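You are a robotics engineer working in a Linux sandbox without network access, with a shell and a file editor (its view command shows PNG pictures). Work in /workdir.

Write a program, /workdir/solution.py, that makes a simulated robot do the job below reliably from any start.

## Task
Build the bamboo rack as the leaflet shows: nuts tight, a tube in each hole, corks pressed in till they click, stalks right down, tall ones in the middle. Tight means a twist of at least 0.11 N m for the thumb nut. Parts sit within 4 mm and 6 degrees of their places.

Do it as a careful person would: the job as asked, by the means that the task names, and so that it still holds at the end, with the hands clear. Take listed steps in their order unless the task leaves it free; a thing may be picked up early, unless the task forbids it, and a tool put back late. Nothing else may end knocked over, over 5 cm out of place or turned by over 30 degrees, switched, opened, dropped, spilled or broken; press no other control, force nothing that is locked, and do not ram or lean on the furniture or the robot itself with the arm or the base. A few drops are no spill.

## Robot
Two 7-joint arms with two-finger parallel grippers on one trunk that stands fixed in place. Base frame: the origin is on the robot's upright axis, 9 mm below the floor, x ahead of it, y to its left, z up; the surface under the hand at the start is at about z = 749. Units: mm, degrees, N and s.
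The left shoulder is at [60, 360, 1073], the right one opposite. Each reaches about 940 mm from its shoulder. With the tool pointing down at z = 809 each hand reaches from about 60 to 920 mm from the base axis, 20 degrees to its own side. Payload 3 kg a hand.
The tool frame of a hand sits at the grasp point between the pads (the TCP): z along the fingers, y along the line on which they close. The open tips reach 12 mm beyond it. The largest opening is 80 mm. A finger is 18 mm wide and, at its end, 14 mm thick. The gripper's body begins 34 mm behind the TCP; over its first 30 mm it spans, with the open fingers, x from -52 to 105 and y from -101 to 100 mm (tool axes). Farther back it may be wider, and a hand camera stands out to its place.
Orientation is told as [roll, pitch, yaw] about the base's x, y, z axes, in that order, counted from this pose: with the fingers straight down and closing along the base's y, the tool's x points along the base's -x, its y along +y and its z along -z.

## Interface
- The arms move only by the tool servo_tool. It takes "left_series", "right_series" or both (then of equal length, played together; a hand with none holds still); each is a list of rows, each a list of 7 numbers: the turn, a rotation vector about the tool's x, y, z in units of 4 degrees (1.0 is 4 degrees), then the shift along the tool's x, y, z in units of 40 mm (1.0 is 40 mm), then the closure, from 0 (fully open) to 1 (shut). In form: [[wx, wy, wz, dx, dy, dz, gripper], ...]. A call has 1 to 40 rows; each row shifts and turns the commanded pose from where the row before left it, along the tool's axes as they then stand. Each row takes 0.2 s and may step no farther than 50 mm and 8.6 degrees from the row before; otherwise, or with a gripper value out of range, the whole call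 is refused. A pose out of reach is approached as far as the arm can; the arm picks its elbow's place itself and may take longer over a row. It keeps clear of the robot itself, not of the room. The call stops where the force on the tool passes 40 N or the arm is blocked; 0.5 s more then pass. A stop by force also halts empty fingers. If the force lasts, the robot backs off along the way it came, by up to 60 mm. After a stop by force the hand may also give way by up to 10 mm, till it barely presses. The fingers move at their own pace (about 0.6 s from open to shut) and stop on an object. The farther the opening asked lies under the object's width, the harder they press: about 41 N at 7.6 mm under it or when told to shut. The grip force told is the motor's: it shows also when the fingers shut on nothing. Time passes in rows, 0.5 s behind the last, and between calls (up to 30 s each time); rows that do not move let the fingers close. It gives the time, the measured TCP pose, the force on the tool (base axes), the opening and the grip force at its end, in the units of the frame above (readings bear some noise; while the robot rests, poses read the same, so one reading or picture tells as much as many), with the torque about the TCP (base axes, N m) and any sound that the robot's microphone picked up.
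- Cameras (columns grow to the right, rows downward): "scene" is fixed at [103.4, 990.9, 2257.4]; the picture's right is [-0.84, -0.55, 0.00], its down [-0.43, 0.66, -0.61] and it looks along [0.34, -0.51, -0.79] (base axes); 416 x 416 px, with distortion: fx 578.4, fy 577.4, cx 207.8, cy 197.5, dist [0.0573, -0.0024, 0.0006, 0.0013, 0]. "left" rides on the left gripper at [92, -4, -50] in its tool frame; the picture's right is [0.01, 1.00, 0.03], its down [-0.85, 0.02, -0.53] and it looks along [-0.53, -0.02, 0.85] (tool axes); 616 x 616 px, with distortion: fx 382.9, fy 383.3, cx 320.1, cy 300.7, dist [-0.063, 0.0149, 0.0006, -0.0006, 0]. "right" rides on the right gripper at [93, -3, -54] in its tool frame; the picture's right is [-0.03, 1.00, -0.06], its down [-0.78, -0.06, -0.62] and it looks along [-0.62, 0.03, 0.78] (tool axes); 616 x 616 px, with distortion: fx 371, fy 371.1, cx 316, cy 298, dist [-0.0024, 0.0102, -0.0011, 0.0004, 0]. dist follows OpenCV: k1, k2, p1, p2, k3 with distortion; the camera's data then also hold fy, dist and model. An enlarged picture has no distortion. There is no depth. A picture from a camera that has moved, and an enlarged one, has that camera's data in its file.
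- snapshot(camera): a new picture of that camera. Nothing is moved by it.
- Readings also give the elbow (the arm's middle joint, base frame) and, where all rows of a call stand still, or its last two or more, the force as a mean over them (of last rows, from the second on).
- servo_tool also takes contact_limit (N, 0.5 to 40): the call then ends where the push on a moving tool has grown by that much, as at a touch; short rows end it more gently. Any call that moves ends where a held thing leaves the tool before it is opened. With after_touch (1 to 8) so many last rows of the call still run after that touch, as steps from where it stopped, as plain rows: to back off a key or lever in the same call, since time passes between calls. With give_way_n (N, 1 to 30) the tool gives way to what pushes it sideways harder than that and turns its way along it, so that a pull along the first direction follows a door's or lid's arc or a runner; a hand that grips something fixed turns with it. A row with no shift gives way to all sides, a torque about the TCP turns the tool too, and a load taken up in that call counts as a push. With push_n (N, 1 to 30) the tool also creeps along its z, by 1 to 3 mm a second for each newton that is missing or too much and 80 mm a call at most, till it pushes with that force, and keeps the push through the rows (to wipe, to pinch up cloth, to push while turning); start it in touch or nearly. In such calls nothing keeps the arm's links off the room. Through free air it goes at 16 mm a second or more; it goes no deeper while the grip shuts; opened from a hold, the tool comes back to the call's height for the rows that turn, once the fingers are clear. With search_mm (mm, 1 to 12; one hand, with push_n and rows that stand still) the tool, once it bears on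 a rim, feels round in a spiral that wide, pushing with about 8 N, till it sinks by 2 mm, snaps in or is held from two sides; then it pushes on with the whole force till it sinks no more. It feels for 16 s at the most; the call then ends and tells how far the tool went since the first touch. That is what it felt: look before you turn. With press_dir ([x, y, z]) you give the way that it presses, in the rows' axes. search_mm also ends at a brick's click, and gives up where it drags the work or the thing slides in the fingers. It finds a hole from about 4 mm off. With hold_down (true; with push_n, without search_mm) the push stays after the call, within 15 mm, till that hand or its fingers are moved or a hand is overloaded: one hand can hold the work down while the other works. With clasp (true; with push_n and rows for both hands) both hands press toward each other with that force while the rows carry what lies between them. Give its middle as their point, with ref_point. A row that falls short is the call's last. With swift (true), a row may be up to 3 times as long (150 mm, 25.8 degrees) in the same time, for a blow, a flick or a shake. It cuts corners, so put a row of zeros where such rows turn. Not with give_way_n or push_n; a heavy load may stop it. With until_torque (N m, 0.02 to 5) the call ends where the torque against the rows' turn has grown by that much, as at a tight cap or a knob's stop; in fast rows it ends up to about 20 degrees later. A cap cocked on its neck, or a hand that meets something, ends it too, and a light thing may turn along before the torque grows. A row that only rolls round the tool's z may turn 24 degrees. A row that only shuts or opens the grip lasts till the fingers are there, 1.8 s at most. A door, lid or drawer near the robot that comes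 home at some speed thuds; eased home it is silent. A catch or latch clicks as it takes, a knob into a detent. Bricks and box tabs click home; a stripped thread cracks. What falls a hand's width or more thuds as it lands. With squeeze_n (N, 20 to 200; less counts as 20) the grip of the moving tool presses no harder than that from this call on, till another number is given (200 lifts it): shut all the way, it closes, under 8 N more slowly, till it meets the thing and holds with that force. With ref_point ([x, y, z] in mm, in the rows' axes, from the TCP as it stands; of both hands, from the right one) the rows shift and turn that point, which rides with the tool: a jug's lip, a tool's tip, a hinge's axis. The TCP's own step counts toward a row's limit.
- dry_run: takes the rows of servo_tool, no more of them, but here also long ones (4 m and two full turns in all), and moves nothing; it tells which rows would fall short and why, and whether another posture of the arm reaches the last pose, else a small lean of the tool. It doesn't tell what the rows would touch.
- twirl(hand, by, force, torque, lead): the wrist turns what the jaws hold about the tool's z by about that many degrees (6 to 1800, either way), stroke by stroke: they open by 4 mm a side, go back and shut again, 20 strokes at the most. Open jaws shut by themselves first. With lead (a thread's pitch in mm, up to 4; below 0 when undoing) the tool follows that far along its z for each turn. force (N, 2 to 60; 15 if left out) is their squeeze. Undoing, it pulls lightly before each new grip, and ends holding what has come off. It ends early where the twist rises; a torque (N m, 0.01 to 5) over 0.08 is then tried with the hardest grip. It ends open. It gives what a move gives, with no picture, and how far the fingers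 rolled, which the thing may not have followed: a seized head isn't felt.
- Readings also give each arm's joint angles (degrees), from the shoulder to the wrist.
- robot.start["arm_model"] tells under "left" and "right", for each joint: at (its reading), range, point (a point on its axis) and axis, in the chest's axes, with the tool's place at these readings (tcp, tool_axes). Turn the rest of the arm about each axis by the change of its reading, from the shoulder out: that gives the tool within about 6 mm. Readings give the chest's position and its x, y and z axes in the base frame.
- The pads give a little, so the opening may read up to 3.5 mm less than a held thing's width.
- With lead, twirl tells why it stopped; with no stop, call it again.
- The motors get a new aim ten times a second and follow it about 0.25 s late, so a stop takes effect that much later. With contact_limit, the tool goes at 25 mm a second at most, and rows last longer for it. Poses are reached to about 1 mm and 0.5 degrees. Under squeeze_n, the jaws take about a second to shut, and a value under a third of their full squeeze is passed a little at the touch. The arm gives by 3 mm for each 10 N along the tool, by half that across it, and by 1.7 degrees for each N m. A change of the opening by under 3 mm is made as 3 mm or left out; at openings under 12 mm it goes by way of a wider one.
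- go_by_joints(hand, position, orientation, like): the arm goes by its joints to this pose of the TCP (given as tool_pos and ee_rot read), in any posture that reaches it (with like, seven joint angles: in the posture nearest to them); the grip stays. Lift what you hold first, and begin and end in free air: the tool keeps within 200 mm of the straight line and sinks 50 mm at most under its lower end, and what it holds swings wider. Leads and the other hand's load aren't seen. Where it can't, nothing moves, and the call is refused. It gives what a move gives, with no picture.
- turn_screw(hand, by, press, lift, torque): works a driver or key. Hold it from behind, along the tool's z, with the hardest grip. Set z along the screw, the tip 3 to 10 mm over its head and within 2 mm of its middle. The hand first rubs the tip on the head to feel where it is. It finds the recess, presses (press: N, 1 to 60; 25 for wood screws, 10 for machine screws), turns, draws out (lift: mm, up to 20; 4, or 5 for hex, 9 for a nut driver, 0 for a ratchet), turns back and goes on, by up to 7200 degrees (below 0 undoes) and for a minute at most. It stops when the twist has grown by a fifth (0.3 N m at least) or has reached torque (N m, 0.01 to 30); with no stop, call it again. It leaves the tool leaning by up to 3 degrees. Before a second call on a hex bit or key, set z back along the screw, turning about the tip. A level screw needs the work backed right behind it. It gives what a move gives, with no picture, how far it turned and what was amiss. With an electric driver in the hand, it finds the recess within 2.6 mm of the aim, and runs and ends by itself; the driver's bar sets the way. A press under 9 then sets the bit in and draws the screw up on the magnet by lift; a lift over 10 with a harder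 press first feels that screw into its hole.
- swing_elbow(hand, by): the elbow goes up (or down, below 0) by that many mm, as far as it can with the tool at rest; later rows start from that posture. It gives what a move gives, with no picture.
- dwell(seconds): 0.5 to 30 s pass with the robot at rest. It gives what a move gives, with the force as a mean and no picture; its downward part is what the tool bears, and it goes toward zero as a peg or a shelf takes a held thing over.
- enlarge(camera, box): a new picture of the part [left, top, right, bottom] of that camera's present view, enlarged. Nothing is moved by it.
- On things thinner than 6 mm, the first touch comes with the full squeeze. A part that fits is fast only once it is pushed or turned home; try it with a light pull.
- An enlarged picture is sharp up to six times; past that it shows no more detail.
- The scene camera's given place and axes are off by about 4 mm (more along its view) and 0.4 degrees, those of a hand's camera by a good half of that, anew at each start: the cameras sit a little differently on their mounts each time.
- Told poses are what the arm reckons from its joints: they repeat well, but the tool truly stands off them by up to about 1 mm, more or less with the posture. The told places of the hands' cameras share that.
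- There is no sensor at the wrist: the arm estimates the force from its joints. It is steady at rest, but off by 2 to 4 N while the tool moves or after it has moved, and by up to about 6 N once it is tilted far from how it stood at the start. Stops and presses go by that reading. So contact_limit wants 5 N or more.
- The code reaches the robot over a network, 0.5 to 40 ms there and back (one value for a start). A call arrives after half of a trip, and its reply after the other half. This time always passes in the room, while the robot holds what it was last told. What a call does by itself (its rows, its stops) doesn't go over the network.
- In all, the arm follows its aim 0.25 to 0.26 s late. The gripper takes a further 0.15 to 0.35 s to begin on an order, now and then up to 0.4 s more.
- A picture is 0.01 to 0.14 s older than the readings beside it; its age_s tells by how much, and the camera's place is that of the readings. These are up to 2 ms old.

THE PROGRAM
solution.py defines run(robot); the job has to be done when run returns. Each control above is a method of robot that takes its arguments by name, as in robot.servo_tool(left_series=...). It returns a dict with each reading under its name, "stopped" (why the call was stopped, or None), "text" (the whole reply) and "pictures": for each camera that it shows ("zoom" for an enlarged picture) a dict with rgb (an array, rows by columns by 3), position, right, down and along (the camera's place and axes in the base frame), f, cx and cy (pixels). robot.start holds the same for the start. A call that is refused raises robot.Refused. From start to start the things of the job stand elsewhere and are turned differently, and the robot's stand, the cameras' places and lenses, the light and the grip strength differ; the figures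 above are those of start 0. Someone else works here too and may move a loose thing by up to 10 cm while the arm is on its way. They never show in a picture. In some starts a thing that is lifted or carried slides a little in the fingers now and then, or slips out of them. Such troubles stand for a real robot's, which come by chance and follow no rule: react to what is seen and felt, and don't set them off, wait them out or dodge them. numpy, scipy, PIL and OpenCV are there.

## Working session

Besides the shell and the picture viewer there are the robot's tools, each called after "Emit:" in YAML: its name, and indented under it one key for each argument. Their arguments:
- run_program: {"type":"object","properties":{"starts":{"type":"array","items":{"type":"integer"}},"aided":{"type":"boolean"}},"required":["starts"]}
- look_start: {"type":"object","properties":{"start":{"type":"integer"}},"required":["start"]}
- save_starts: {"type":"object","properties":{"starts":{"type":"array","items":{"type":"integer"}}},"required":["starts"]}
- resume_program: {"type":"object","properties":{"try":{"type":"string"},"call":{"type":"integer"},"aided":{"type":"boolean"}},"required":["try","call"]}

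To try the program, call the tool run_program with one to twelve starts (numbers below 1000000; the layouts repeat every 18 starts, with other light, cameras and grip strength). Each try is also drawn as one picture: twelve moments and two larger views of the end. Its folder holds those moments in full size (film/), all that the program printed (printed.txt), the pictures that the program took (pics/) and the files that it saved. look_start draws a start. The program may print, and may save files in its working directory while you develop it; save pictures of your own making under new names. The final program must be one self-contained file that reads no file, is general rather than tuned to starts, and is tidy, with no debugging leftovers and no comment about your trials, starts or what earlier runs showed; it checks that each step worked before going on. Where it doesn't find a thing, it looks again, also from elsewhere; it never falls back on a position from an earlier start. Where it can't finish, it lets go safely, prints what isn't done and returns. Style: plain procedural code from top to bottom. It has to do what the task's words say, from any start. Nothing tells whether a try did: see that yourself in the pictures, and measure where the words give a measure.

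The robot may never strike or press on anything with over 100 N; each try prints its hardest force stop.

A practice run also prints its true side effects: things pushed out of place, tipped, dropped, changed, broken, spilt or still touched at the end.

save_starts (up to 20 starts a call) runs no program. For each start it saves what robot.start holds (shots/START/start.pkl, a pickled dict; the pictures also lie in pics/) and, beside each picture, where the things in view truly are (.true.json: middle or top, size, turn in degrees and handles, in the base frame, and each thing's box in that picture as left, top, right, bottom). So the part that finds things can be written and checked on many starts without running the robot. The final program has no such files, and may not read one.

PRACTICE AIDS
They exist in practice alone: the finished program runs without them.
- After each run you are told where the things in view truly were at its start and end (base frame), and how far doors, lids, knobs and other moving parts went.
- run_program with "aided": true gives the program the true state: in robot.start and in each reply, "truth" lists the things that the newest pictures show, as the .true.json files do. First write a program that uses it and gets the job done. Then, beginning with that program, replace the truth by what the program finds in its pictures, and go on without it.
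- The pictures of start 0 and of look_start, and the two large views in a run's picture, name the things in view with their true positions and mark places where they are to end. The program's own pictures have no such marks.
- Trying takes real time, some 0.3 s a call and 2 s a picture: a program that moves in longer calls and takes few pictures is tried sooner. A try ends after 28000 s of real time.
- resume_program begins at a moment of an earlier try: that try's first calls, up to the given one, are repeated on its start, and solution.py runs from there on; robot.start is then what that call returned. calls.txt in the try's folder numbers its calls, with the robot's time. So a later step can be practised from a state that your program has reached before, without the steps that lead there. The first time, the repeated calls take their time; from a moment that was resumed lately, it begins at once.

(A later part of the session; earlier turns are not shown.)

View /workdir/view/m.png

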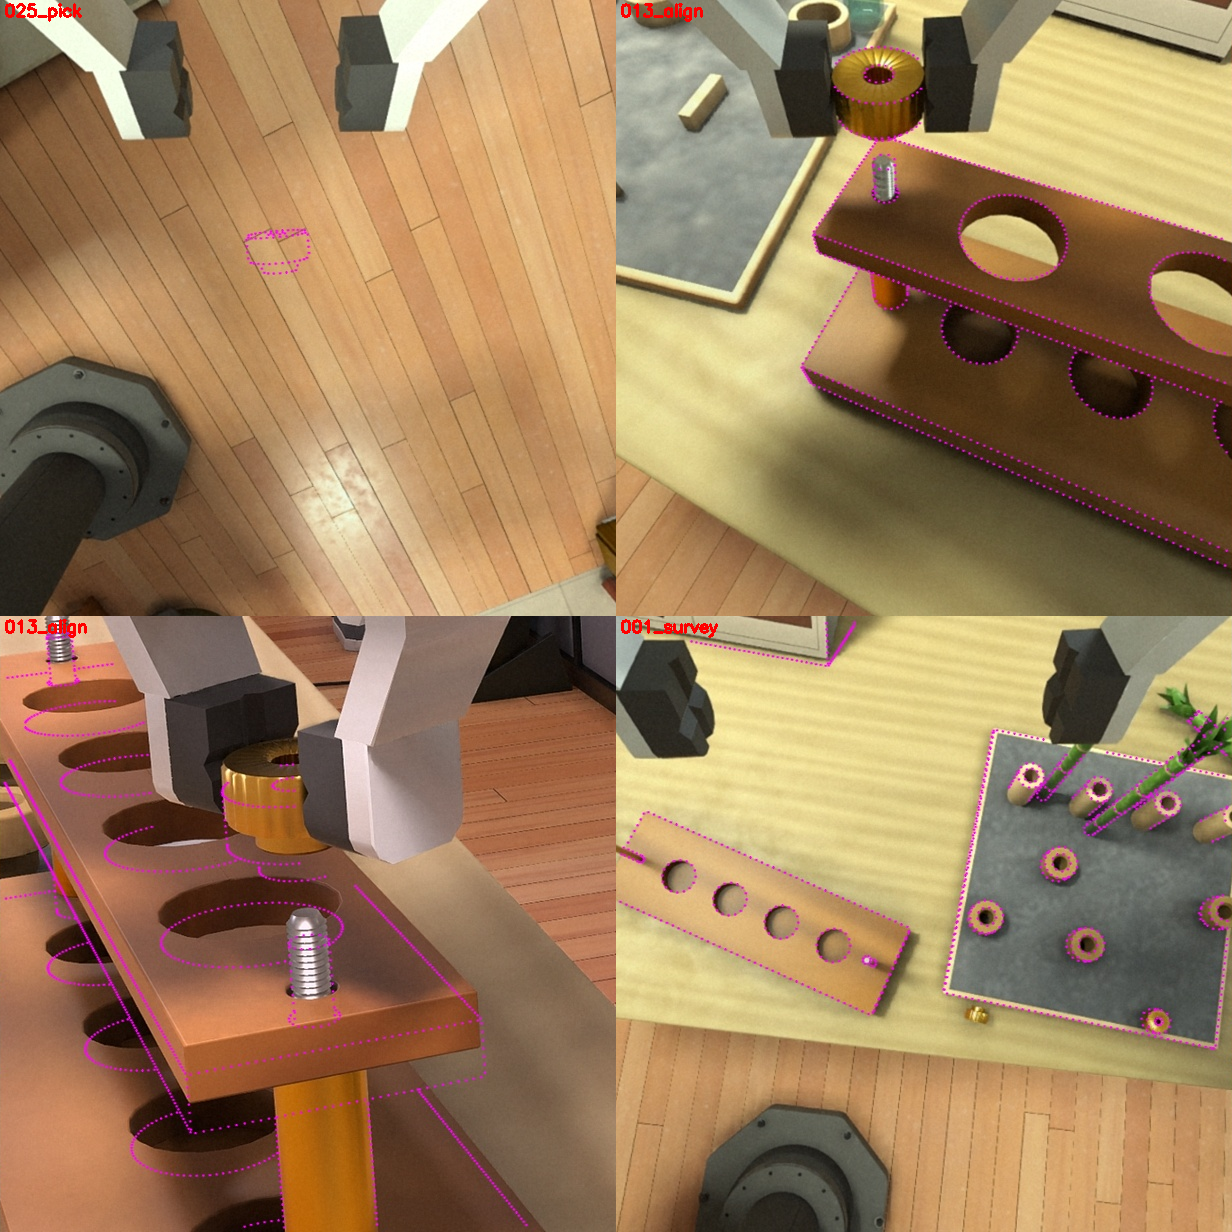

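```bash
cd /workdir; wc -l dev/src/*.py; cat dev/src/10_head.py dev/src/20_shapes.py
```

```text
  180 dev/src/10_head.py
  127 dev/src/20_shapes.py
  120 dev/src/30_arm.py
  204 dev/src/40_view.py
  269 dev/src/50_find.py
  397 dev/src/60_plan.py
  249 dev/src/70_moves.py
  355 dev/src/80_steps.py
 1901 total
"""Builds the bamboo rack: sleeves, rail, thumb nuts, tubes, corks and stalks, in the leaflet's order.

The hand cameras calibrate themselves on a survey of the table. Things are found by matching
their outlines to the edges in several pictures. One hand carries a part while the other watches
it from the side, so that it is lined up with its seat before it goes in.

Lengths are in mm and angles in degrees. A pose is a 4 x 4 matrix in the base frame.
"""
from contextlib import suppress
from functools import cache
from itertools import combinations, product
from math import hypot
from types import SimpleNamespace as Record

import cv2
import numpy as np
from scipy.spatial import cKDTree
from scipy.spatial.distance import cdist
from scipy.spatial.transform import Rotation

HANDS = ("left", "right")
OTHER = {"left": "right", "right": "left"}
SIDE = {"left": 1, "right": -1}
X_AXIS, Y_AXIS, UP = np.eye(3)

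# The kit at its nominal size. The origin of a thing is the middle of its foot.
HOLES = (-75, -25, 25, 75)
RODS = (-112.5, 112.5)
BASE_TOP, POCKET_FLOOR, RAIL_FOOT, RAIL_TOP, ROD_TOP = 21.0, 12.0, 69.0, 77.5, 89.6
TUBE_LENGTH, TUBE_FLOOR, CORK_PLUG, CORK_LENGTH = 96.2, 4.4, 8.8, 20.0
TUBE_TOP = POCKET_FLOOR + TUBE_LENGTH
MAT = 7.6
STEM = {"short stalk": 133.5, "tall stalk": 167.0}
LEAVES = 41.0
STALK_TINT, TUBE_TINT = 0.18, 0.07
HOLDER = {"tube": "tube holder", "short stalk": "stalk holder", "tall stalk": "stalk holder"}

# Solids as (is round, middle x, middle y, half x, half y, lowest z, highest z).
SOLIDS = {
    "base": [(False, 0, 0, 130, 41, 1.5, BASE_TOP)] + [(True, x, 0, 2.87, 2.87, BASE_TOP, ROD_TOP - 1) for x in RODS],
    "rail": [(False, 0, 0, 124.15, 21.15, 0, 8.5)],
    "sleeve": [(True, 0, 0, 6.7, 6.7, 0.4, 47.6)],
    "nut": [(True, 0, 0, 10.15, 10.15, 4.2, 12.3), (True, 0, 0, 6.05, 6.05, 0.3, 4.2)],
    "tube": [(True, 0, 0, 13.45, 13.45, 1.5, TUBE_LENGTH)],
    "cork": [(True, 0, 0, 14.4, 14.4, CORK_PLUG, 19.5), (True, 0, 0, 10.1, 10.1, 1.0, CORK_PLUG)],
    "short stalk": [(True, 0, 0, 5.55, 5.55, 0.3, STEM["short stalk"])],
    "tall stalk": [(True, 0, 0, 5.55, 5.55, 0.3, STEM["tall stalk"])],
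    "stalk holder": [(True, 0, 0, 11.25, 11.25, 0, 38.5)],
    "tube holder": [(True, 0, 0, 19.3, 19.3, 0, 14)],
    "mat": [(False, 0, 0, 123, 128.5, 0, MAT)],
    "rests": [(False, x, -18, 7, 22, 0, 17.5) for x in (-50, 50)] + [(True, x, -90, 6, 6, 0, 24.5) for x in (-34, 34)],
    "hole": [],
}
# Further circles that show on a thing, as (middle x, z, radius).
CIRCLES = {
    "base": [(x, BASE_TOP, 14.6) for x in HOLES],
    "rail": [(x, 8.5, 14.3) for x in HOLES] + [(x, 8.5, 3.65) for x in RODS],
    "sleeve": [(0, 0.2, 3.6), (0, 47.8, 3.6)],
    "nut": [(0, 0.2, 3.1), (0, 12.4, 3.1)],
    "tube": [(0, TUBE_LENGTH, 10.8)],
    "cork": [(0, 0, 6.4), (0, CORK_LENGTH, 8.1)],
    "short stalk": [(0, 22 + 33.3 * k, 5.9) for k in range(4)],
    "tall stalk": [(0, 22 + 33.3 * k, 5.9) for k in range(5)],
    "stalk holder": [(0, 38.5, 6.3)],
    "tube holder": [(0, 14, 14)],
    "hole": [(0, 0, 14.5)],
}

# The leaflet's steps as (kind, x and z of its foot on the base).
STEPS = ([("sleeve", x, BASE_TOP) for x in RODS] + [("rail", 0, RAIL_FOOT)] + [("nut", x, RAIL_TOP) for x in RODS]
         + [("tube", x, POCKET_FLOOR) for x in HOLES] + [("cork", x, TUBE_TOP - CORK_PLUG) for x in HOLES]
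         + [("tall stalk" if abs(x) < 50 else "short stalk", x, POCKET_FLOOR + TUBE_FLOOR) for x in (-75, 75, -25, 25)])
# The height at which the foot of a part meets the rack.
ENTRY = {"sleeve": ROD_TOP, "rail": ROD_TOP, "nut": ROD_TOP, "tube": RAIL_TOP, "cork": TUBE_TOP,
         **dict.fromkeys(STEM, TUBE_TOP - CORK_PLUG + CORK_LENGTH)}
HOVER = 12.0
# How far above its place a part comes to rest until it is screwed down or pressed in.
PROUD = {"nut": 5.8, "cork": 2.0}
# The thread's pitch, and the twist (N m) that the wrist must read for a nut to be tight despite the reading's error.
PITCH, TWIST = 1.0, 0.23
# The part that takes another in, where that is not the base.
HOST = {"tube": "rail", "cork": "tube", **dict.fromkeys(STEM, "cork")}

# The pads' middle lies this far ahead of the TCP; long parts are held at these heights, the best first.
PAD_AHEAD, PAD_HALF = 3.2, 8.8
GRIP_HEIGHTS = {"sleeve": (39, 24), "tube": (84, 48, 22, 12), "short stalk": (119, 85, 45), "tall stalk": (122, 152, 137, 90, 50)}
# Places, as (back along the tool, up), that a hand passes on its way to and from a grip.
APPROACH = 55
SWEEP = ((0, 0), (0, 12), (12, 0), (0, 26), (26, 0), (0, 42), (42, 0), (0, 60), (0, 85), (APPROACH, 0), (APPROACH, 35), (APPROACH, 70))
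# Views of each half of the table as (outward shift of the aim, outward azimuth, elevation, distance).
SURVEY = ((-290, 0, 58, 400), (-200, -20, 82, 400), (0, 60, 55, 420), (0, 0, 52, 430), (50, 0, 85, 400), (0, -85, 58, 410))

# After this many moves that bring the job no further, the program gives up.
PATIENCE = 18

# What the program knows at present; run() fills it.
now = Record()


class Setback(Exception):
    """A step did not work out."""


# ---------------------------------------------------------------- poses

def unit(v):
    return v / np.maximum(np.linalg.norm(v, axis=-1, keepdims=True), 1e-9)


def turn(axis, degrees):
    return Rotation.from_rotvec(unit(np.asarray(axis, float)) * np.radians(degrees)).as_matrix()


def turn_onto(a, b):
    """The least rotation that takes direction a to direction b."""
    axis = np.cross(a, b)
    if np.linalg.norm(axis) < 1e-9:
        axis = np.cross(a, X_AXIS if abs(a[0]) < 0.9 else Y_AXIS)
    return turn(axis, angle_between(a, b))


def angle_between(a, b):
    return np.degrees(np.arctan2(np.linalg.norm(np.cross(a, b)), np.dot(a, b)))


def heading(v):
    return np.degrees(np.arctan2(v[1], v[0]))


def pose_of(position, axes=np.eye(3)):
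    pose = np.eye(4)
    pose[:3, :3], pose[:3, 3] = axes, position
    return pose


def shifted(pose, by):
    return pose_of(pose[:3, 3] + by, pose[:3, :3])


def at_height(pose, z):
    return pose_of([*pose[:2, 3], z], pose[:3, :3])


def inverse(pose):
    return pose_of(-pose[:3, 3] @ pose[:3, :3], pose[:3, :3].T)


def to_world(pose, points):
    return np.asarray(points) @ pose[:3, :3].T + pose[:3, 3]


def to_local(pose, points):
    return (np.asarray(points) - pose[:3, 3]) @ pose[:3, :3]


def tool_axes(roll=0.0, pitch=0.0, yaw=0.0):
    return Rotation.from_euler("xyz", [roll, pitch, yaw], degrees=True).as_matrix() @ np.diag([-1.0, 1.0, -1.0])


def difference(pose, goal):
    """Shift and rotation vector (radians) that lead from one pose to another."""
    return np.r_[goal[:3, 3] - pose[:3, 3], Rotation.from_matrix(goal[:3, :3] @ pose[:3, :3].T).as_rotvec()]


def advanced(pose, step):
    return pose_of(pose[:3, 3] + step[:3], Rotation.from_rotvec(step[3:]).as_matrix() @ pose[:3, :3])


def tilt(pose):
    return angle_between(pose[:3, 2], UP)


def grid(*ranges):
    return np.stack(np.meshgrid(*ranges, indexing="ij"), -1).reshape(-1, len(ranges)).astype(float)


def span(reach, step):
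    return np.arange(-int(reach / step), int(reach / step) + 1) * step


# ---------------------------------------------------------------- shapes

def make_body(kind, pose, solids, circles=(), score=0.0):
    """A rigid body. Its ball, given by the height of its middle and its radius, holds all its solids."""
    middle = (min([s[5] for s in solids], default=0) + max([s[6] for s in solids], default=0)) / 2
    radius = max([hypot(abs(x) + half_x, abs(y) + half_y, max(middle - low, high - middle))
                  for _, x, y, half_x, half_y, low, high in solids], default=0)
    return Record(kind=kind, pose=pose, solids=solids, circles=circles, score=score, ball=(middle, radius))


def thing(kind, pose, score=0.0):
    solids = [(s[0], *(now.scale * np.array(s[1:]))) for s in SOLIDS[kind]]
    return make_body(kind, pose, solids, now.scale * np.array(CIRCLES.get(kind, [])), score)


def with_leaves(body):
    if body.kind not in STEM:
        return body
    stem = body.solids[0][6]
    return make_body(body.kind, body.pose, body.solids + [(True, 0, 0, 9, 9, stem, stem + 14),
                                                          (True, 0, 0, 16, 16, stem + 14, length_of(body.kind))])


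def placed(body, pose):
    return Record(**{**vars(body), "pose": pose})


def length_of(kind):
    return now.scale * (STEM[kind] + LEAVES if kind in STEM else max([s[6] for s in SOLIDS[kind]], default=0))


def middle_of(body):
    return to_world(body.pose, UP * length_of(body.kind) / 2)


def gripper(pose, opening):
    """A hand as solids: pads, finger shanks, body, side box, camera, bracket and wrist."""
    fingers = [(False, 0, side * (opening / 2 + y), half_x, half_y, low, high)
               for y, half_x, half_y, low, high in ((6.7, 8.8, 6.7, -5.6, 12.0), (11, 9.5, 8, -14, -5.6),
                                                    (16.5, 10.5, 8.5, -34, -14)) for side in (-1, 1)]
    body = [(False, 0, 0, 21, 103, -130, -34), (False, -40, 0, 13, 17, -86, -43), (False, 93, 0, 24, 22, -90, -42),
            (False, 52, 0, 30, 17, -104, -68), (True, 0, 0, 46, 46, -305, -95), (False, 0, 62, 30, 30, -162, -120)]
    return make_body("hand", pose, fingers + body)


def surface(solids, spacing):
    points = []
    for is_round, x, y, half_x, half_y, low, high in solids:
        half = np.array([half_x, half_y, (high - low) / 2])
        cube = grid(*[np.linspace(-1, 1, int(2 * size / spacing) + 2) for size in half])
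        cube = cube[abs(cube).max(1) == 1]
        if is_round:
            cube[:, :2] = unit(cube[:, :2]) * abs(cube[:, :2]).max(1, keepdims=True)
        points.append(cube * half + [x, y, (low + high) / 2])
    return np.vstack(points)


def distance_to(body, points):
    """How far points lie outside a body (below zero: inside it)."""
    local = to_local(body.pose, points)
    nearest = np.full(len(local), np.inf)
    for is_round, x, y, half_x, half_y, low, high in body.solids:
        dx, dy = abs(local[:, 0] - x), abs(local[:, 1] - y)
        dx, dy = (np.hypot(dx, dy) - half_x, -np.inf) if is_round else (dx - half_x, dy - half_y)
        dz = np.maximum(low - local[:, 2], local[:, 2] - high)
        outside = np.sqrt(np.maximum(dx, 0) ** 2 + np.maximum(dy, 0) ** 2 + np.maximum(dz, 0) ** 2)
        nearest = np.minimum(nearest, outside + np.minimum(np.maximum(np.maximum(dx, dy), dz), 0))
    return nearest


def hidden(points, eye, bodies):
    """Which points cannot be seen from the eye because one of the bodies is in the way."""
    blocked = np.zeros(len(points), bool)
    sight = unit(points - eye)
    for body in bodies:
        toward = body.pose[:3, 3] + body.ball[0] * body.pose[:3, 2] - eye
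        near = np.flatnonzero((sight @ toward) ** 2 > toward @ toward - body.ball[1] ** 2)
        if not len(near):
            continue
        grow = 0.6 if body.kind == "hand" else -0.12
        start = to_local(body.pose, eye)
        ray = to_local(body.pose, points[near]) - start + 1e-9
        for is_round, x, y, half_x, half_y, low, high in body.solids:
            origin = start - [x, y, (low + high) / 2]
            half = np.array([half_x, half_y, (high - low) / 2]) + grow
            enter, leave = -origin / ray - half / abs(ray), -origin / ray + half / abs(ray)
            if is_round:
                a, b = (ray[:, :2] ** 2).sum(1), ray[:, :2] @ origin[:2]
                root = b * b - a * (origin[:2] @ origin[:2] - half[0] ** 2)
                root = np.sign(root) * np.sqrt(abs(root))
                enter[:, 0], leave[:, 0] = (-b - root) / a, (-b + root) / a
            blocked[near] |= (0 < enter.max(1)) & (enter.max(1) < np.minimum(leave.min(1), 1))
    return blocked


def line_edge(a, b, spacing):
    a, b = np.array(a, float), np.array(b, float)
    count = int(max(2, np.linalg.norm(b - a) / spacing))
    return np.c_[a + (np.arange(count)[:, None] + 0.5) / count * (b - a), np.tile(unit(b - a), (count, 1))]


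def circle_edge(x, y, z, radius, spacing):
    a = np.linspace(0, 2 * np.pi, int(max(8, 2 * np.pi * radius / spacing)), endpoint=False)
    return np.c_[x + radius * np.cos(a), y + radius * np.sin(a), z + 0 * a, -np.sin(a), np.cos(a), 0 * a]


def outline(body, eye, spacing):
    """Points and tangents of the edges that a body shows to the eye."""
    seen_from = to_local(body.pose, eye)
    edges = [circle_edge(x, 0, z, radius, spacing) for x, z, radius in body.circles]
    for is_round, x, y, half_x, half_y, low, high in body.solids:
        if is_round:
            edges += [circle_edge(x, y, z, half_x, spacing) for z in (low, high)]
            dx, dy = seen_from[0] - x, seen_from[1] - y
            aside = np.arccos(min(1.0, half_x / max(np.hypot(dx, dy), 1e-6)))
            corners = [(x + half_x * np.cos(a), y + half_x * np.sin(a))
                       for a in np.arctan2(dy, dx) + np.array([-aside, aside]) if aside > 0]
        else:
            corners = [(x + i * half_x, y + j * half_y) for i, j in ((-1, -1), (-1, 1), (1, 1), (1, -1))]
            edges += [line_edge((*corners[i - 1], z), (*corners[i], z), spacing) for i in range(4) for z in (low, high)]
        edges += [line_edge((*corner, low), (*corner, high), spacing) for corner in corners]
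    edges = np.vstack(edges)
    points, tangents = to_world(body.pose, edges[:, :3]), edges[:, 3:] @ body.pose[:3, :3].T
    keep = ~hidden(points, eye, [body]) & (abs((unit(points - eye) * tangents).sum(1)) < 0.96)
    return points[keep], tangents[keep]
```

```bash
cd /workdir; cat dev/src/30_arm.py dev/src/40_view.py
```

```text
# ---------------------------------------------------------------- arms

def call(control, **arguments):
    reply = getattr(now.robot, control)(**arguments)
    now.read.update(reply)
    sounds = " ".join(line for line in reply["text"].splitlines() if line.startswith("heard"))
    now.clicked = (now.clicked or "snap" in sounds or "click" in sounds) and "pop" not in sounds
    if "hand" in arguments:
        now.aim[arguments["hand"]] = tool(arguments["hand"])
    return reply


def tool(hand):
    return pose_of(now.read[hand + "_tool_pos"], tool_axes(*now.read[hand + "_ee_rot"]))


def opening(hand):
    return now.read[hand + "_grip_width"]


def joints(hand):
    return np.array(now.read[hand + "_joint angles"], float)


def shoulder(hand):
    return to_world(now.chest, now.arms[hand]["point"][0])


def backed(pose, by):
    return shifted(pose, -by * pose[:3, 2])


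def kinematics(hand, angles):
    """For rows of joint angles: the tool's poses, and a point on and the direction of each joint's axis."""
    model = now.arms[hand]
    pose, points, axes = np.tile(now.chest, (len(angles), 1, 1)), [], []
    for point, axis, change in zip(np.array(model["point"]), unit(np.array(model["axis"])), (angles - model["at"]).T):
        points.append(pose[:, :3, :3] @ point + pose[:, :3, 3])
        axes.append(pose[:, :3, :3] @ axis)
        step = np.tile(np.eye(4), (len(angles), 1, 1))
        step[:, :3, :3] = Rotation.from_rotvec(np.radians(change)[:, None] * axis).as_matrix()
        step[:, :3, 3] = point - step[:, :3, :3] @ point
        pose = pose @ step
    return pose @ pose_of(model["tcp"], np.transpose(model["tool_axes"])), np.stack(points, 1), np.stack(axes, 1)


def solve(hand, goals, guess):
    """Joint angles, elbow up, for tool poses; and how awkward each is, which is infinite where it is out of reach."""
    low, high = np.transpose(now.arms[hand]["range"])
    angles = guess + np.zeros((len(goals), 7))
    for step in range(22):
        poses, points, axes = kinematics(hand, angles)
        twist = Rotation.from_matrix(goals[:, :3, :3] @ poses[:, :3, :3].transpose(0, 2, 1))
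        error = np.c_[(goals[:, :3, 3] - poses[:, :3, 3]) / 300, twist.as_rotvec()]
        if step == 0:
            angles[:, 6] += 2 * np.degrees(np.arctan2((twist.as_quat()[:, :3] * axes[:, 6]).sum(1), twist.as_quat()[:, 3]))
        else:
            slope = np.concatenate([np.cross(axes, poses[:, None, :3, 3] - points) / 300, axes], 2)
            ease = -np.radians(angles) * [0, 0, 0.8, 0, 0.1, 0, 0] * (step < 16)
            wanted = error - np.einsum("nj,nji->ni", ease, slope)
            change = ease + (slope @ np.linalg.solve(slope.transpose(0, 2, 1) @ slope + 0.002 * np.eye(6), wanted[..., None]))[..., 0]
            angles += np.degrees(change) / np.maximum(1, abs(change).max(1, keepdims=True) / 0.5)
        angles[:, 6] = (angles[:, 6] - (low[6] + high[6]) / 2 + 180) % 360 + (low[6] + high[6]) / 2 - 180
        angles[:, :6] = np.clip(angles[:, :6], np.maximum(low[:6] + 6, [-180, -180, -180, 33, -180, -180]), high[:6] - 6)
    room = np.minimum(angles - low, high - angles)
    awkward = (np.maximum(0, 1 - room / [30, 30, 30, 50, 70, 40, 45]) ** 2).sum(1) * 4 + np.maximum(0, 1 - angles[:, 3] / 55) * 3
    return angles, np.where((abs(error).max(1) < 0.003) & (room[:, 6] > 15), awkward, np.inf)


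def postures(hand, goals):
    """As solve, with the forearm rolled over where that is the only way."""
    goals = np.reshape(goals, (-1, 4, 4))
    angles, awkward = np.zeros((len(goals), 7)), np.full(len(goals), np.inf)
    wrists = goals[:, :3, 3] - 207 * goals[:, :3, 2] - shoulder(hand)
    near = np.linalg.norm(wrists, axis=1) < 800
    swivel = np.outer(heading(wrists.T), np.eye(7)[0]) * now.arms[hand]["axis"][0][2]
    for forearm_roll, steepest in ((0, -1.1), (110, -0.8), (-110, -0.8)):
        chosen = near & np.isinf(awkward) & (goals[:, 2, 2] > steepest) & (goals[:, 2, 2] < 0.1)
        if chosen.any():
            angles[chosen], awkward[chosen] = solve(hand, goals[chosen], swivel[chosen] + [0, 25, 0, 90, forearm_roll, 65, 0])
    return angles, awkward


def follow(hand, poses, width=None, pace=44, rest=1, **options):
    """Moves the tool straight from pose to pose, pace mm a row; tells whether it went all the way.

    Rows count from the pose that the arm aims at. The tool always sticks a little off that,
    so its readings correct the reckoned aim only in part.
    """
    if width is not None:
        now.closure[hand] = float(np.clip(1 - width / 80, 0, 1))
    rows, start, aim = [], tool(hand), now.aim[hand]
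    for goal in poses:
        step = difference(aim, goal)
        count = int(max(np.linalg.norm(step[:3]), 300 * np.linalg.norm(step[3:])) / pace) + 1
        for _ in range(count):
            shift, twist = step.reshape(2, 3) @ aim[:3, :3] / count
            rows.append([*np.degrees(twist) / 4, *shift / 40, now.closure[hand]])
            aim = advanced(aim, step / count)
    rows, now.aim[hand] = np.array(rows + [[0] * 6 + [now.closure[hand]]] * rest).tolist(), aim
    for first in range(0, len(rows), 40):
        if call("servo_tool", **{hand + "_series": rows[first:first + 40]}, **options)["stopped"]:
            now.aim[hand] = tool(hand)
            return False
    if np.linalg.norm(now.read[hand + "_contact_force"]) < 2.5 or miss(hand, start) > 25 and not options:
        trust = min(0.25 + miss(hand, start) / 500, 0.8) if miss(hand, aim) < 3 else 1
        now.aim[hand] = advanced(aim, trust * difference(aim, tool(hand)))
    return True


def miss(hand, goal):
    """How far the tool is from a pose; a degree counts as a millimetre."""
    step = difference(tool(hand), goal)
    return max(np.linalg.norm(step[:3]), np.degrees(np.linalg.norm(step[3:])))


def set_jaws(hand, width, **options):
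    follow(hand, [], width, rest=2, **options)


# ---------------------------------------------------------------- pictures

def make_view(picture, hand, hands):
    """A picture without distortion, with its edges, and with the hands that stand in its way."""
    rgb, f = picture["rgb"], picture["f"]
    lens = np.array([[f, 0, picture["cx"]], [0, f, picture["cy"]], [0, 0, 1]])
    if "dist" in picture:
        given = lens.copy()
        given[1, 1] = picture["fy"]
        maps = cv2.initUndistortRectifyMap(given, np.array(picture["dist"], float), None, lens, rgb.shape[1::-1], cv2.CV_32F)
        rgb = cv2.remap(rgb, *maps, cv2.INTER_CUBIC, borderMode=cv2.BORDER_REPLICATE)
    axes = Rotation.from_matrix(np.c_[picture["right"], picture["down"], picture["along"]]).as_matrix()
    view = Record(hand=hand, hands=hands, rgb=rgb, f=f, centre=lens[:2, 2], size=len(rgb),
                  pose=pose_of(picture["position"], axes) @ now.camera_error[hand])
    colour_axes = np.array([[0.33, 0.34, 0.33], [-0.9, 0.9, 0], [-0.35, -0.35, 0.7]], np.float32)
    view.image = cv2.GaussianBlur(24 * np.sqrt(rgb.astype(np.float32) + 16), (0, 0), 0.9) @ colour_axes.T
    gx, gy = (cv2.Sobel(view.image, -1, i, 1 - i, scale=1 / 8) for i in (1, 0))
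    xx, xy, yy = (gx * gx).sum(2), (gx * gy).sum(2), (gy * gy).sum(2)
    view.grain = float(np.clip(2.2 * np.sqrt(np.percentile(xx + yy, 35)), 1.2, 4.0))
    pixels = grid(*[np.arange(4, view.size, 8)] * 2)[:, ::-1]
    covered = hidden(view.pose[:3, 3] + 300 * rays(view, pixels), view.pose[:3, 3], hands)
    covered = cv2.dilate(covered.reshape(-1, int(np.sqrt(len(pixels)))).astype(np.uint8), np.ones((3, 3)))
    view.free = 1 - cv2.resize(covered, rgb.shape[1::-1], interpolation=cv2.INTER_NEAREST)
    view.edges = ((xx - yy + 2j * xy) / (xx + yy + view.grain ** 2)).astype(np.complex64)
    view.free[[0, -1]] = view.free[:, [0, -1]] = 0
    return view


def rays(view, pixels):
    return unit(np.c_[(pixels - view.centre) / view.f, np.ones(len(pixels))]) @ view.pose[:3, :3].T


def project(view, points):
    local = to_local(view.pose, points)
    return view.f * local[..., :2] / np.maximum(local[..., 2:], 1) + view.centre


def pixel_size(view, point):
    return max(to_local(view.pose, point)[2], 1) / view.f


def look_up(image, pixels):
    index = np.clip(pixels + 0.5, 0, len(image) - 1).astype(np.int32)
    return image[index[..., 1], index[..., 0]]


def matched_features(views):
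    """Features that two views share: both views' numbers and both rays in the cameras' axes."""
    sift = cv2.SIFT_create(1200, contrastThreshold=0.03, enable_precise_upscale=True)
    features = []
    for view in views:
        keys, described = sift.detectAndCompute(cv2.cvtColor(view.rgb, cv2.COLOR_RGB2GRAY), view.free)
        features.append((rays(view, np.array([key.pt for key in keys])) @ view.pose[:3, :3], described))
    matches = []
    for i, j in combinations(range(len(views)), 2):
        for best, second in cv2.BFMatcher().knnMatch(features[i][1], features[j][1], k=2):
            if best.distance < 0.75 * second.distance:
                matches.append((i, j, *features[i][0][best.queryIdx], *features[j][0][best.trainIdx]))
    matches = np.array(matches)
    return matches[:, 0].astype(int), matches[:, 1].astype(int), matches[:, 2:5], matches[:, 5:]


def crossing(poses_a, rays_a, poses_b, rays_b):
    """By what angle pairs of rays miss each other, where they come nearest, and the sine between them."""
    a, b = np.einsum("nij,nj->ni", poses_a[:, :3, :3], rays_a), np.einsum("nij,nj->ni", poses_b[:, :3, :3], rays_b)
    baseline = poses_b[:, :3, 3] - poses_a[:, :3, 3]
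    across_a, across_b, normal = np.cross(baseline, a), np.cross(baseline, b), np.cross(a, b)
    miss = (across_a * b).sum(1) / np.sqrt((across_a ** 2 + across_b ** 2).sum(1) + 1e-9)
    depth = (across_b * normal).sum(1) / ((normal ** 2).sum(1) + 1e-12)
    return miss, poses_a[:, :3, 3] + depth[:, None] * a, np.linalg.norm(normal, axis=1) * (depth > 150)


def calibrate(views):
    """Finds how each camera truly sits on its hand, corrects the views, and returns the points that they share."""
    i, j, rays_i, rays_j = matched_features(views)
    count = len(views)
    to_views = np.zeros((6 * count, 12 + 6 * count))
    for k, view in enumerate(views):
        first = 6 * HANDS.index(view.hand)
        to_views[6 * k:6 * k + 6, first:first + 6] = np.diag([2.5] * 3 + [0.004] * 3)
        to_views[6 * k:6 * k + 6, 12 + 6 * k:18 + 6 * k] = np.diag([0.25] * 3 + [0.0004] * 3)
    share = np.minimum(1, 60 / np.bincount(i * count + j)[i * count + j])
    errors = np.zeros(12 + 6 * count)
    for noise in (0.004, 0.002, 0.001, 0.0007) + (0.0005,) * 5:
        poses = np.array([v.pose @ advanced(np.eye(4), e) for v, e in zip(views, (to_views @ errors).reshape(-1, 6))])
        miss, points, parallax = crossing(poses[i], rays_i, poses[j], rays_j)
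        slope = np.zeros((len(i), 6 * count))
        for k, step in enumerate(1e-5 * np.eye(6)):
            nudged = poses @ advanced(np.eye(4), step)
            slope[np.arange(len(i)), 6 * i + k] = (crossing(nudged[i], rays_i, poses[j], rays_j)[0] - miss) / 1e-5
            slope[np.arange(len(i)), 6 * j + k] = (crossing(poses[i], rays_i, nudged[j], rays_j)[0] - miss) / 1e-5
        slope = slope @ to_views
        weighted = slope.T * (share * (abs(miss) < 5 * noise) * (parallax > 0) / (noise ** 2 + miss ** 2))
        errors -= np.linalg.solve(weighted @ slope + np.eye(len(errors)), weighted @ miss + errors)
    for view, pose in zip(views, poses):
        view.pose = pose
    for hand, error in zip(HANDS, errors[:12].reshape(2, 6) * ([2.5] * 3 + [0.004] * 3)):
        now.camera_error[hand] = now.camera_error[hand] @ advanced(np.eye(4), error)
    return points[(abs(miss) < 0.0012) & (parallax > 0.15)]


# ---------------------------------------------------------------- matching outlines

def shown_edges(view, group, spacing, others=()):
    """The part of a group's outline that the view shows, with other bodies and the hands in the way."""
    eye = view.pose[:3, 3]
    points, tangents = (np.vstack(parts) for parts in zip(*[outline(body, eye, spacing) for body in group]))
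    pixels = project(view, points)
    keep = (pixels.min(1) > 4) & (pixels.max(1) < view.size - 5)
    points, tangents = points[keep], tangents[keep]
    keep = ~hidden(points, eye, [body for body in (*group, *others, *view.hands) if body.kind != "tube"])
    return points[keep], tangents[keep]


def agreement(view, points, tangents, shifts):
    """For each shift of an outline and each of its points: the pixel, and +1 on an edge along it, -1 on one across."""
    along = unit(project(view, points + tangents) - project(view, points))
    local = to_local(view.pose, points).astype(np.float32) + (shifts @ view.pose[:3, :3]).astype(np.float32)[:, None]
    pixels = local[..., :2] * (np.float32(view.f) / np.maximum(local[..., 2:], 1)) + view.centre.astype(np.float32)
    return pixels, -(look_up(view.edges, pixels) * ((along[:, 0] - 1j * along[:, 1]) ** 2).astype(np.complex64)).real


def scores(group, views, shifts=np.zeros((1, 3)), others=(), spacing=2.0):
    """How well the views show a group of bodies after each of some small shifts: 0 not at all, 1 perfectly."""
    total, count = np.zeros(len(shifts)), 5
    for view in views:
        points, tangents = shown_edges(view, group, spacing, others)
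        if len(points):
            total += agreement(view, points, tangents, shifts)[1].sum(1)
            count += len(points)
    return total / count


def nearest_edges(view, points, tangents, reach):
    """For outline points: the direction in which they can be measured, the way to the nearest edge, and its clearness."""
    pixels = project(view, points)
    along = unit(project(view, points + 0.1 * tangents) - pixels)
    across = along[:, ::-1] * [1, -1]
    slope = np.stack([((project(view, points + 0.1 * axis) - pixels) * across).sum(1) / 0.1 for axis in np.eye(3)], 1)
    per_mm = np.linalg.norm(slope, axis=1)
    width = np.clip(reach * per_mm, 1.0, 25.0)
    steps = span(2 * np.median(width) + 2, 0.75)
    profile = 0
    for aside in (-1.5, 0, 1.5):
        where = (pixels[:, None] + aside * along[:, None] + steps[:, None] * across[:, None]).astype(np.float32)
        profile = profile + cv2.remap(view.image, where, None, cv2.INTER_LINEAR, borderMode=cv2.BORDER_REPLICATE) / 3
    strength = np.linalg.norm(np.gradient(profile, 0.75, axis=1), axis=2)
    before, here, after = strength[:, :-2], strength[:, 1:-1], strength[:, 2:]
    found = look_up(view.edges, pixels[:, None] + steps[1:-1, None] * across[:, None])
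    aligned = np.clip((found * ((across[:, :1] - 1j * across[:, 1:]) ** 2)).real / (abs(found) + 1e-6), 0, 1) ** 3
    offset = steps[1:-1] + 0.75 * np.clip((after - before) / (2 * np.maximum(2 * here - before - after, 1e-6)), -0.5, 0.5)
    clear = (here >= before) * (here > after) * aligned * here ** 2 / (here ** 2 + view.grain ** 2)
    best = np.arange(len(points)), (clear * here ** 0.3 * np.exp(-0.5 * (offset / width[:, None]) ** 2)).argmax(1)
    return slope / per_mm[:, None], offset[best] / per_mm, clear[best], 1 / per_mm


def fit(groups, slacks, views, reaches=(2.5, 1.5, 0.8, 0.5, 0.3), others=(), spacing=2.0, resize=False):
    """Moves rigid groups of bodies until their outlines lie on the edges in the views.

    A slack is (pose, shifts, turns): how far a group may be off along and about the axes of that pose.
    Each view may itself be slightly off, which cancels between groups that it shows together.
    With resize, the size of the kit is fitted too. Returns the moved groups.
    """
    spreads = [np.r_[np.broadcast_to(shifts, 3), np.radians(np.broadcast_to(turns, 3))] for _, shifts, turns in slacks]
    spreads = np.concatenate(spreads + [np.full(3 * len(views), 0.4), [0.03 * resize]])
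    state, scale, moved = np.zeros(len(spreads)), now.scale, groups
    for reach in reaches:
        rows, ways, weights, widths = [np.zeros((0, len(state)))], [[]], [[]], [[]]
        for (v, view), (g, group) in product(enumerate(views), enumerate(moved)):
            own = slice(6 * len(groups) + 3 * v, 6 * len(groups) + 3 * v + 3)
            view = placed(view, shifted(view.pose, (state * spreads)[own]))
            rest = [body for other in moved if other is not group for body in other]
            points, tangents = shown_edges(view, group, spacing, [*rest, *others])
            if len(points) < 3:
                continue
            direction, way, clear, pixel = nearest_edges(view, points, tangents, reach)
            frame = slacks[g][0]
            row = np.zeros((len(points), len(state)))
            row[:, 6 * g:6 * g + 3] = direction @ frame[:3, :3]
            row[:, 6 * g + 3:6 * g + 6] = np.cross(points - frame[:3, 3], direction) @ frame[:3, :3]
            row[:, own] = -direction
            row[:, -1] = ((points - group[0].pose[:3, 3]) * direction).sum(1)
            rows.append(row * spreads)
            ways.append(way + rows[-1] @ state)
            weights.append(clear * min(1, 60 / len(points)) / (0.2 ** 2 + (0.5 * pixel) ** 2))
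            widths.append(np.maximum(0.7 * reach, 0.7 * pixel))
        rows, ways, weights, widths = np.vstack(rows), np.concatenate(ways), np.concatenate(weights), np.concatenate(widths)
        for _ in range(4):
            weighted = rows.T * (weights / (1 + ((ways - rows @ state) / widths) ** 2) ** 2)
            state = np.linalg.solve(weighted @ rows + np.eye(len(state)), weighted @ ways)
        now.scale = scale * (1 + state[-1] * spreads[-1])
        steps = [(state * spreads)[6 * g:6 * g + 6].reshape(2, 3) @ frame[:3, :3].T for g, (frame, _, _) in enumerate(slacks)]
        changes = [advanced(pose_of(frame[:3, 3]), step.ravel()) @ pose_of(-frame[:3, 3]) for (frame, _, _), step in zip(slacks, steps)]
        moved = [[thing(body.kind, change @ body.pose) for body in group] for group, change in zip(groups, changes)]
    return moved


def refined(body, views, shifts=3.0, turns=0.0, others=(), **options):
    """One body, fitted to the views and scored."""
    body = fit([[body]], [(pose_of(middle_of(body), body.pose[:3, :3]), shifts, turns)], views, others=others, **options)[0][0]
    body.score = scores([body], views, others=others)[0]
    return body
```

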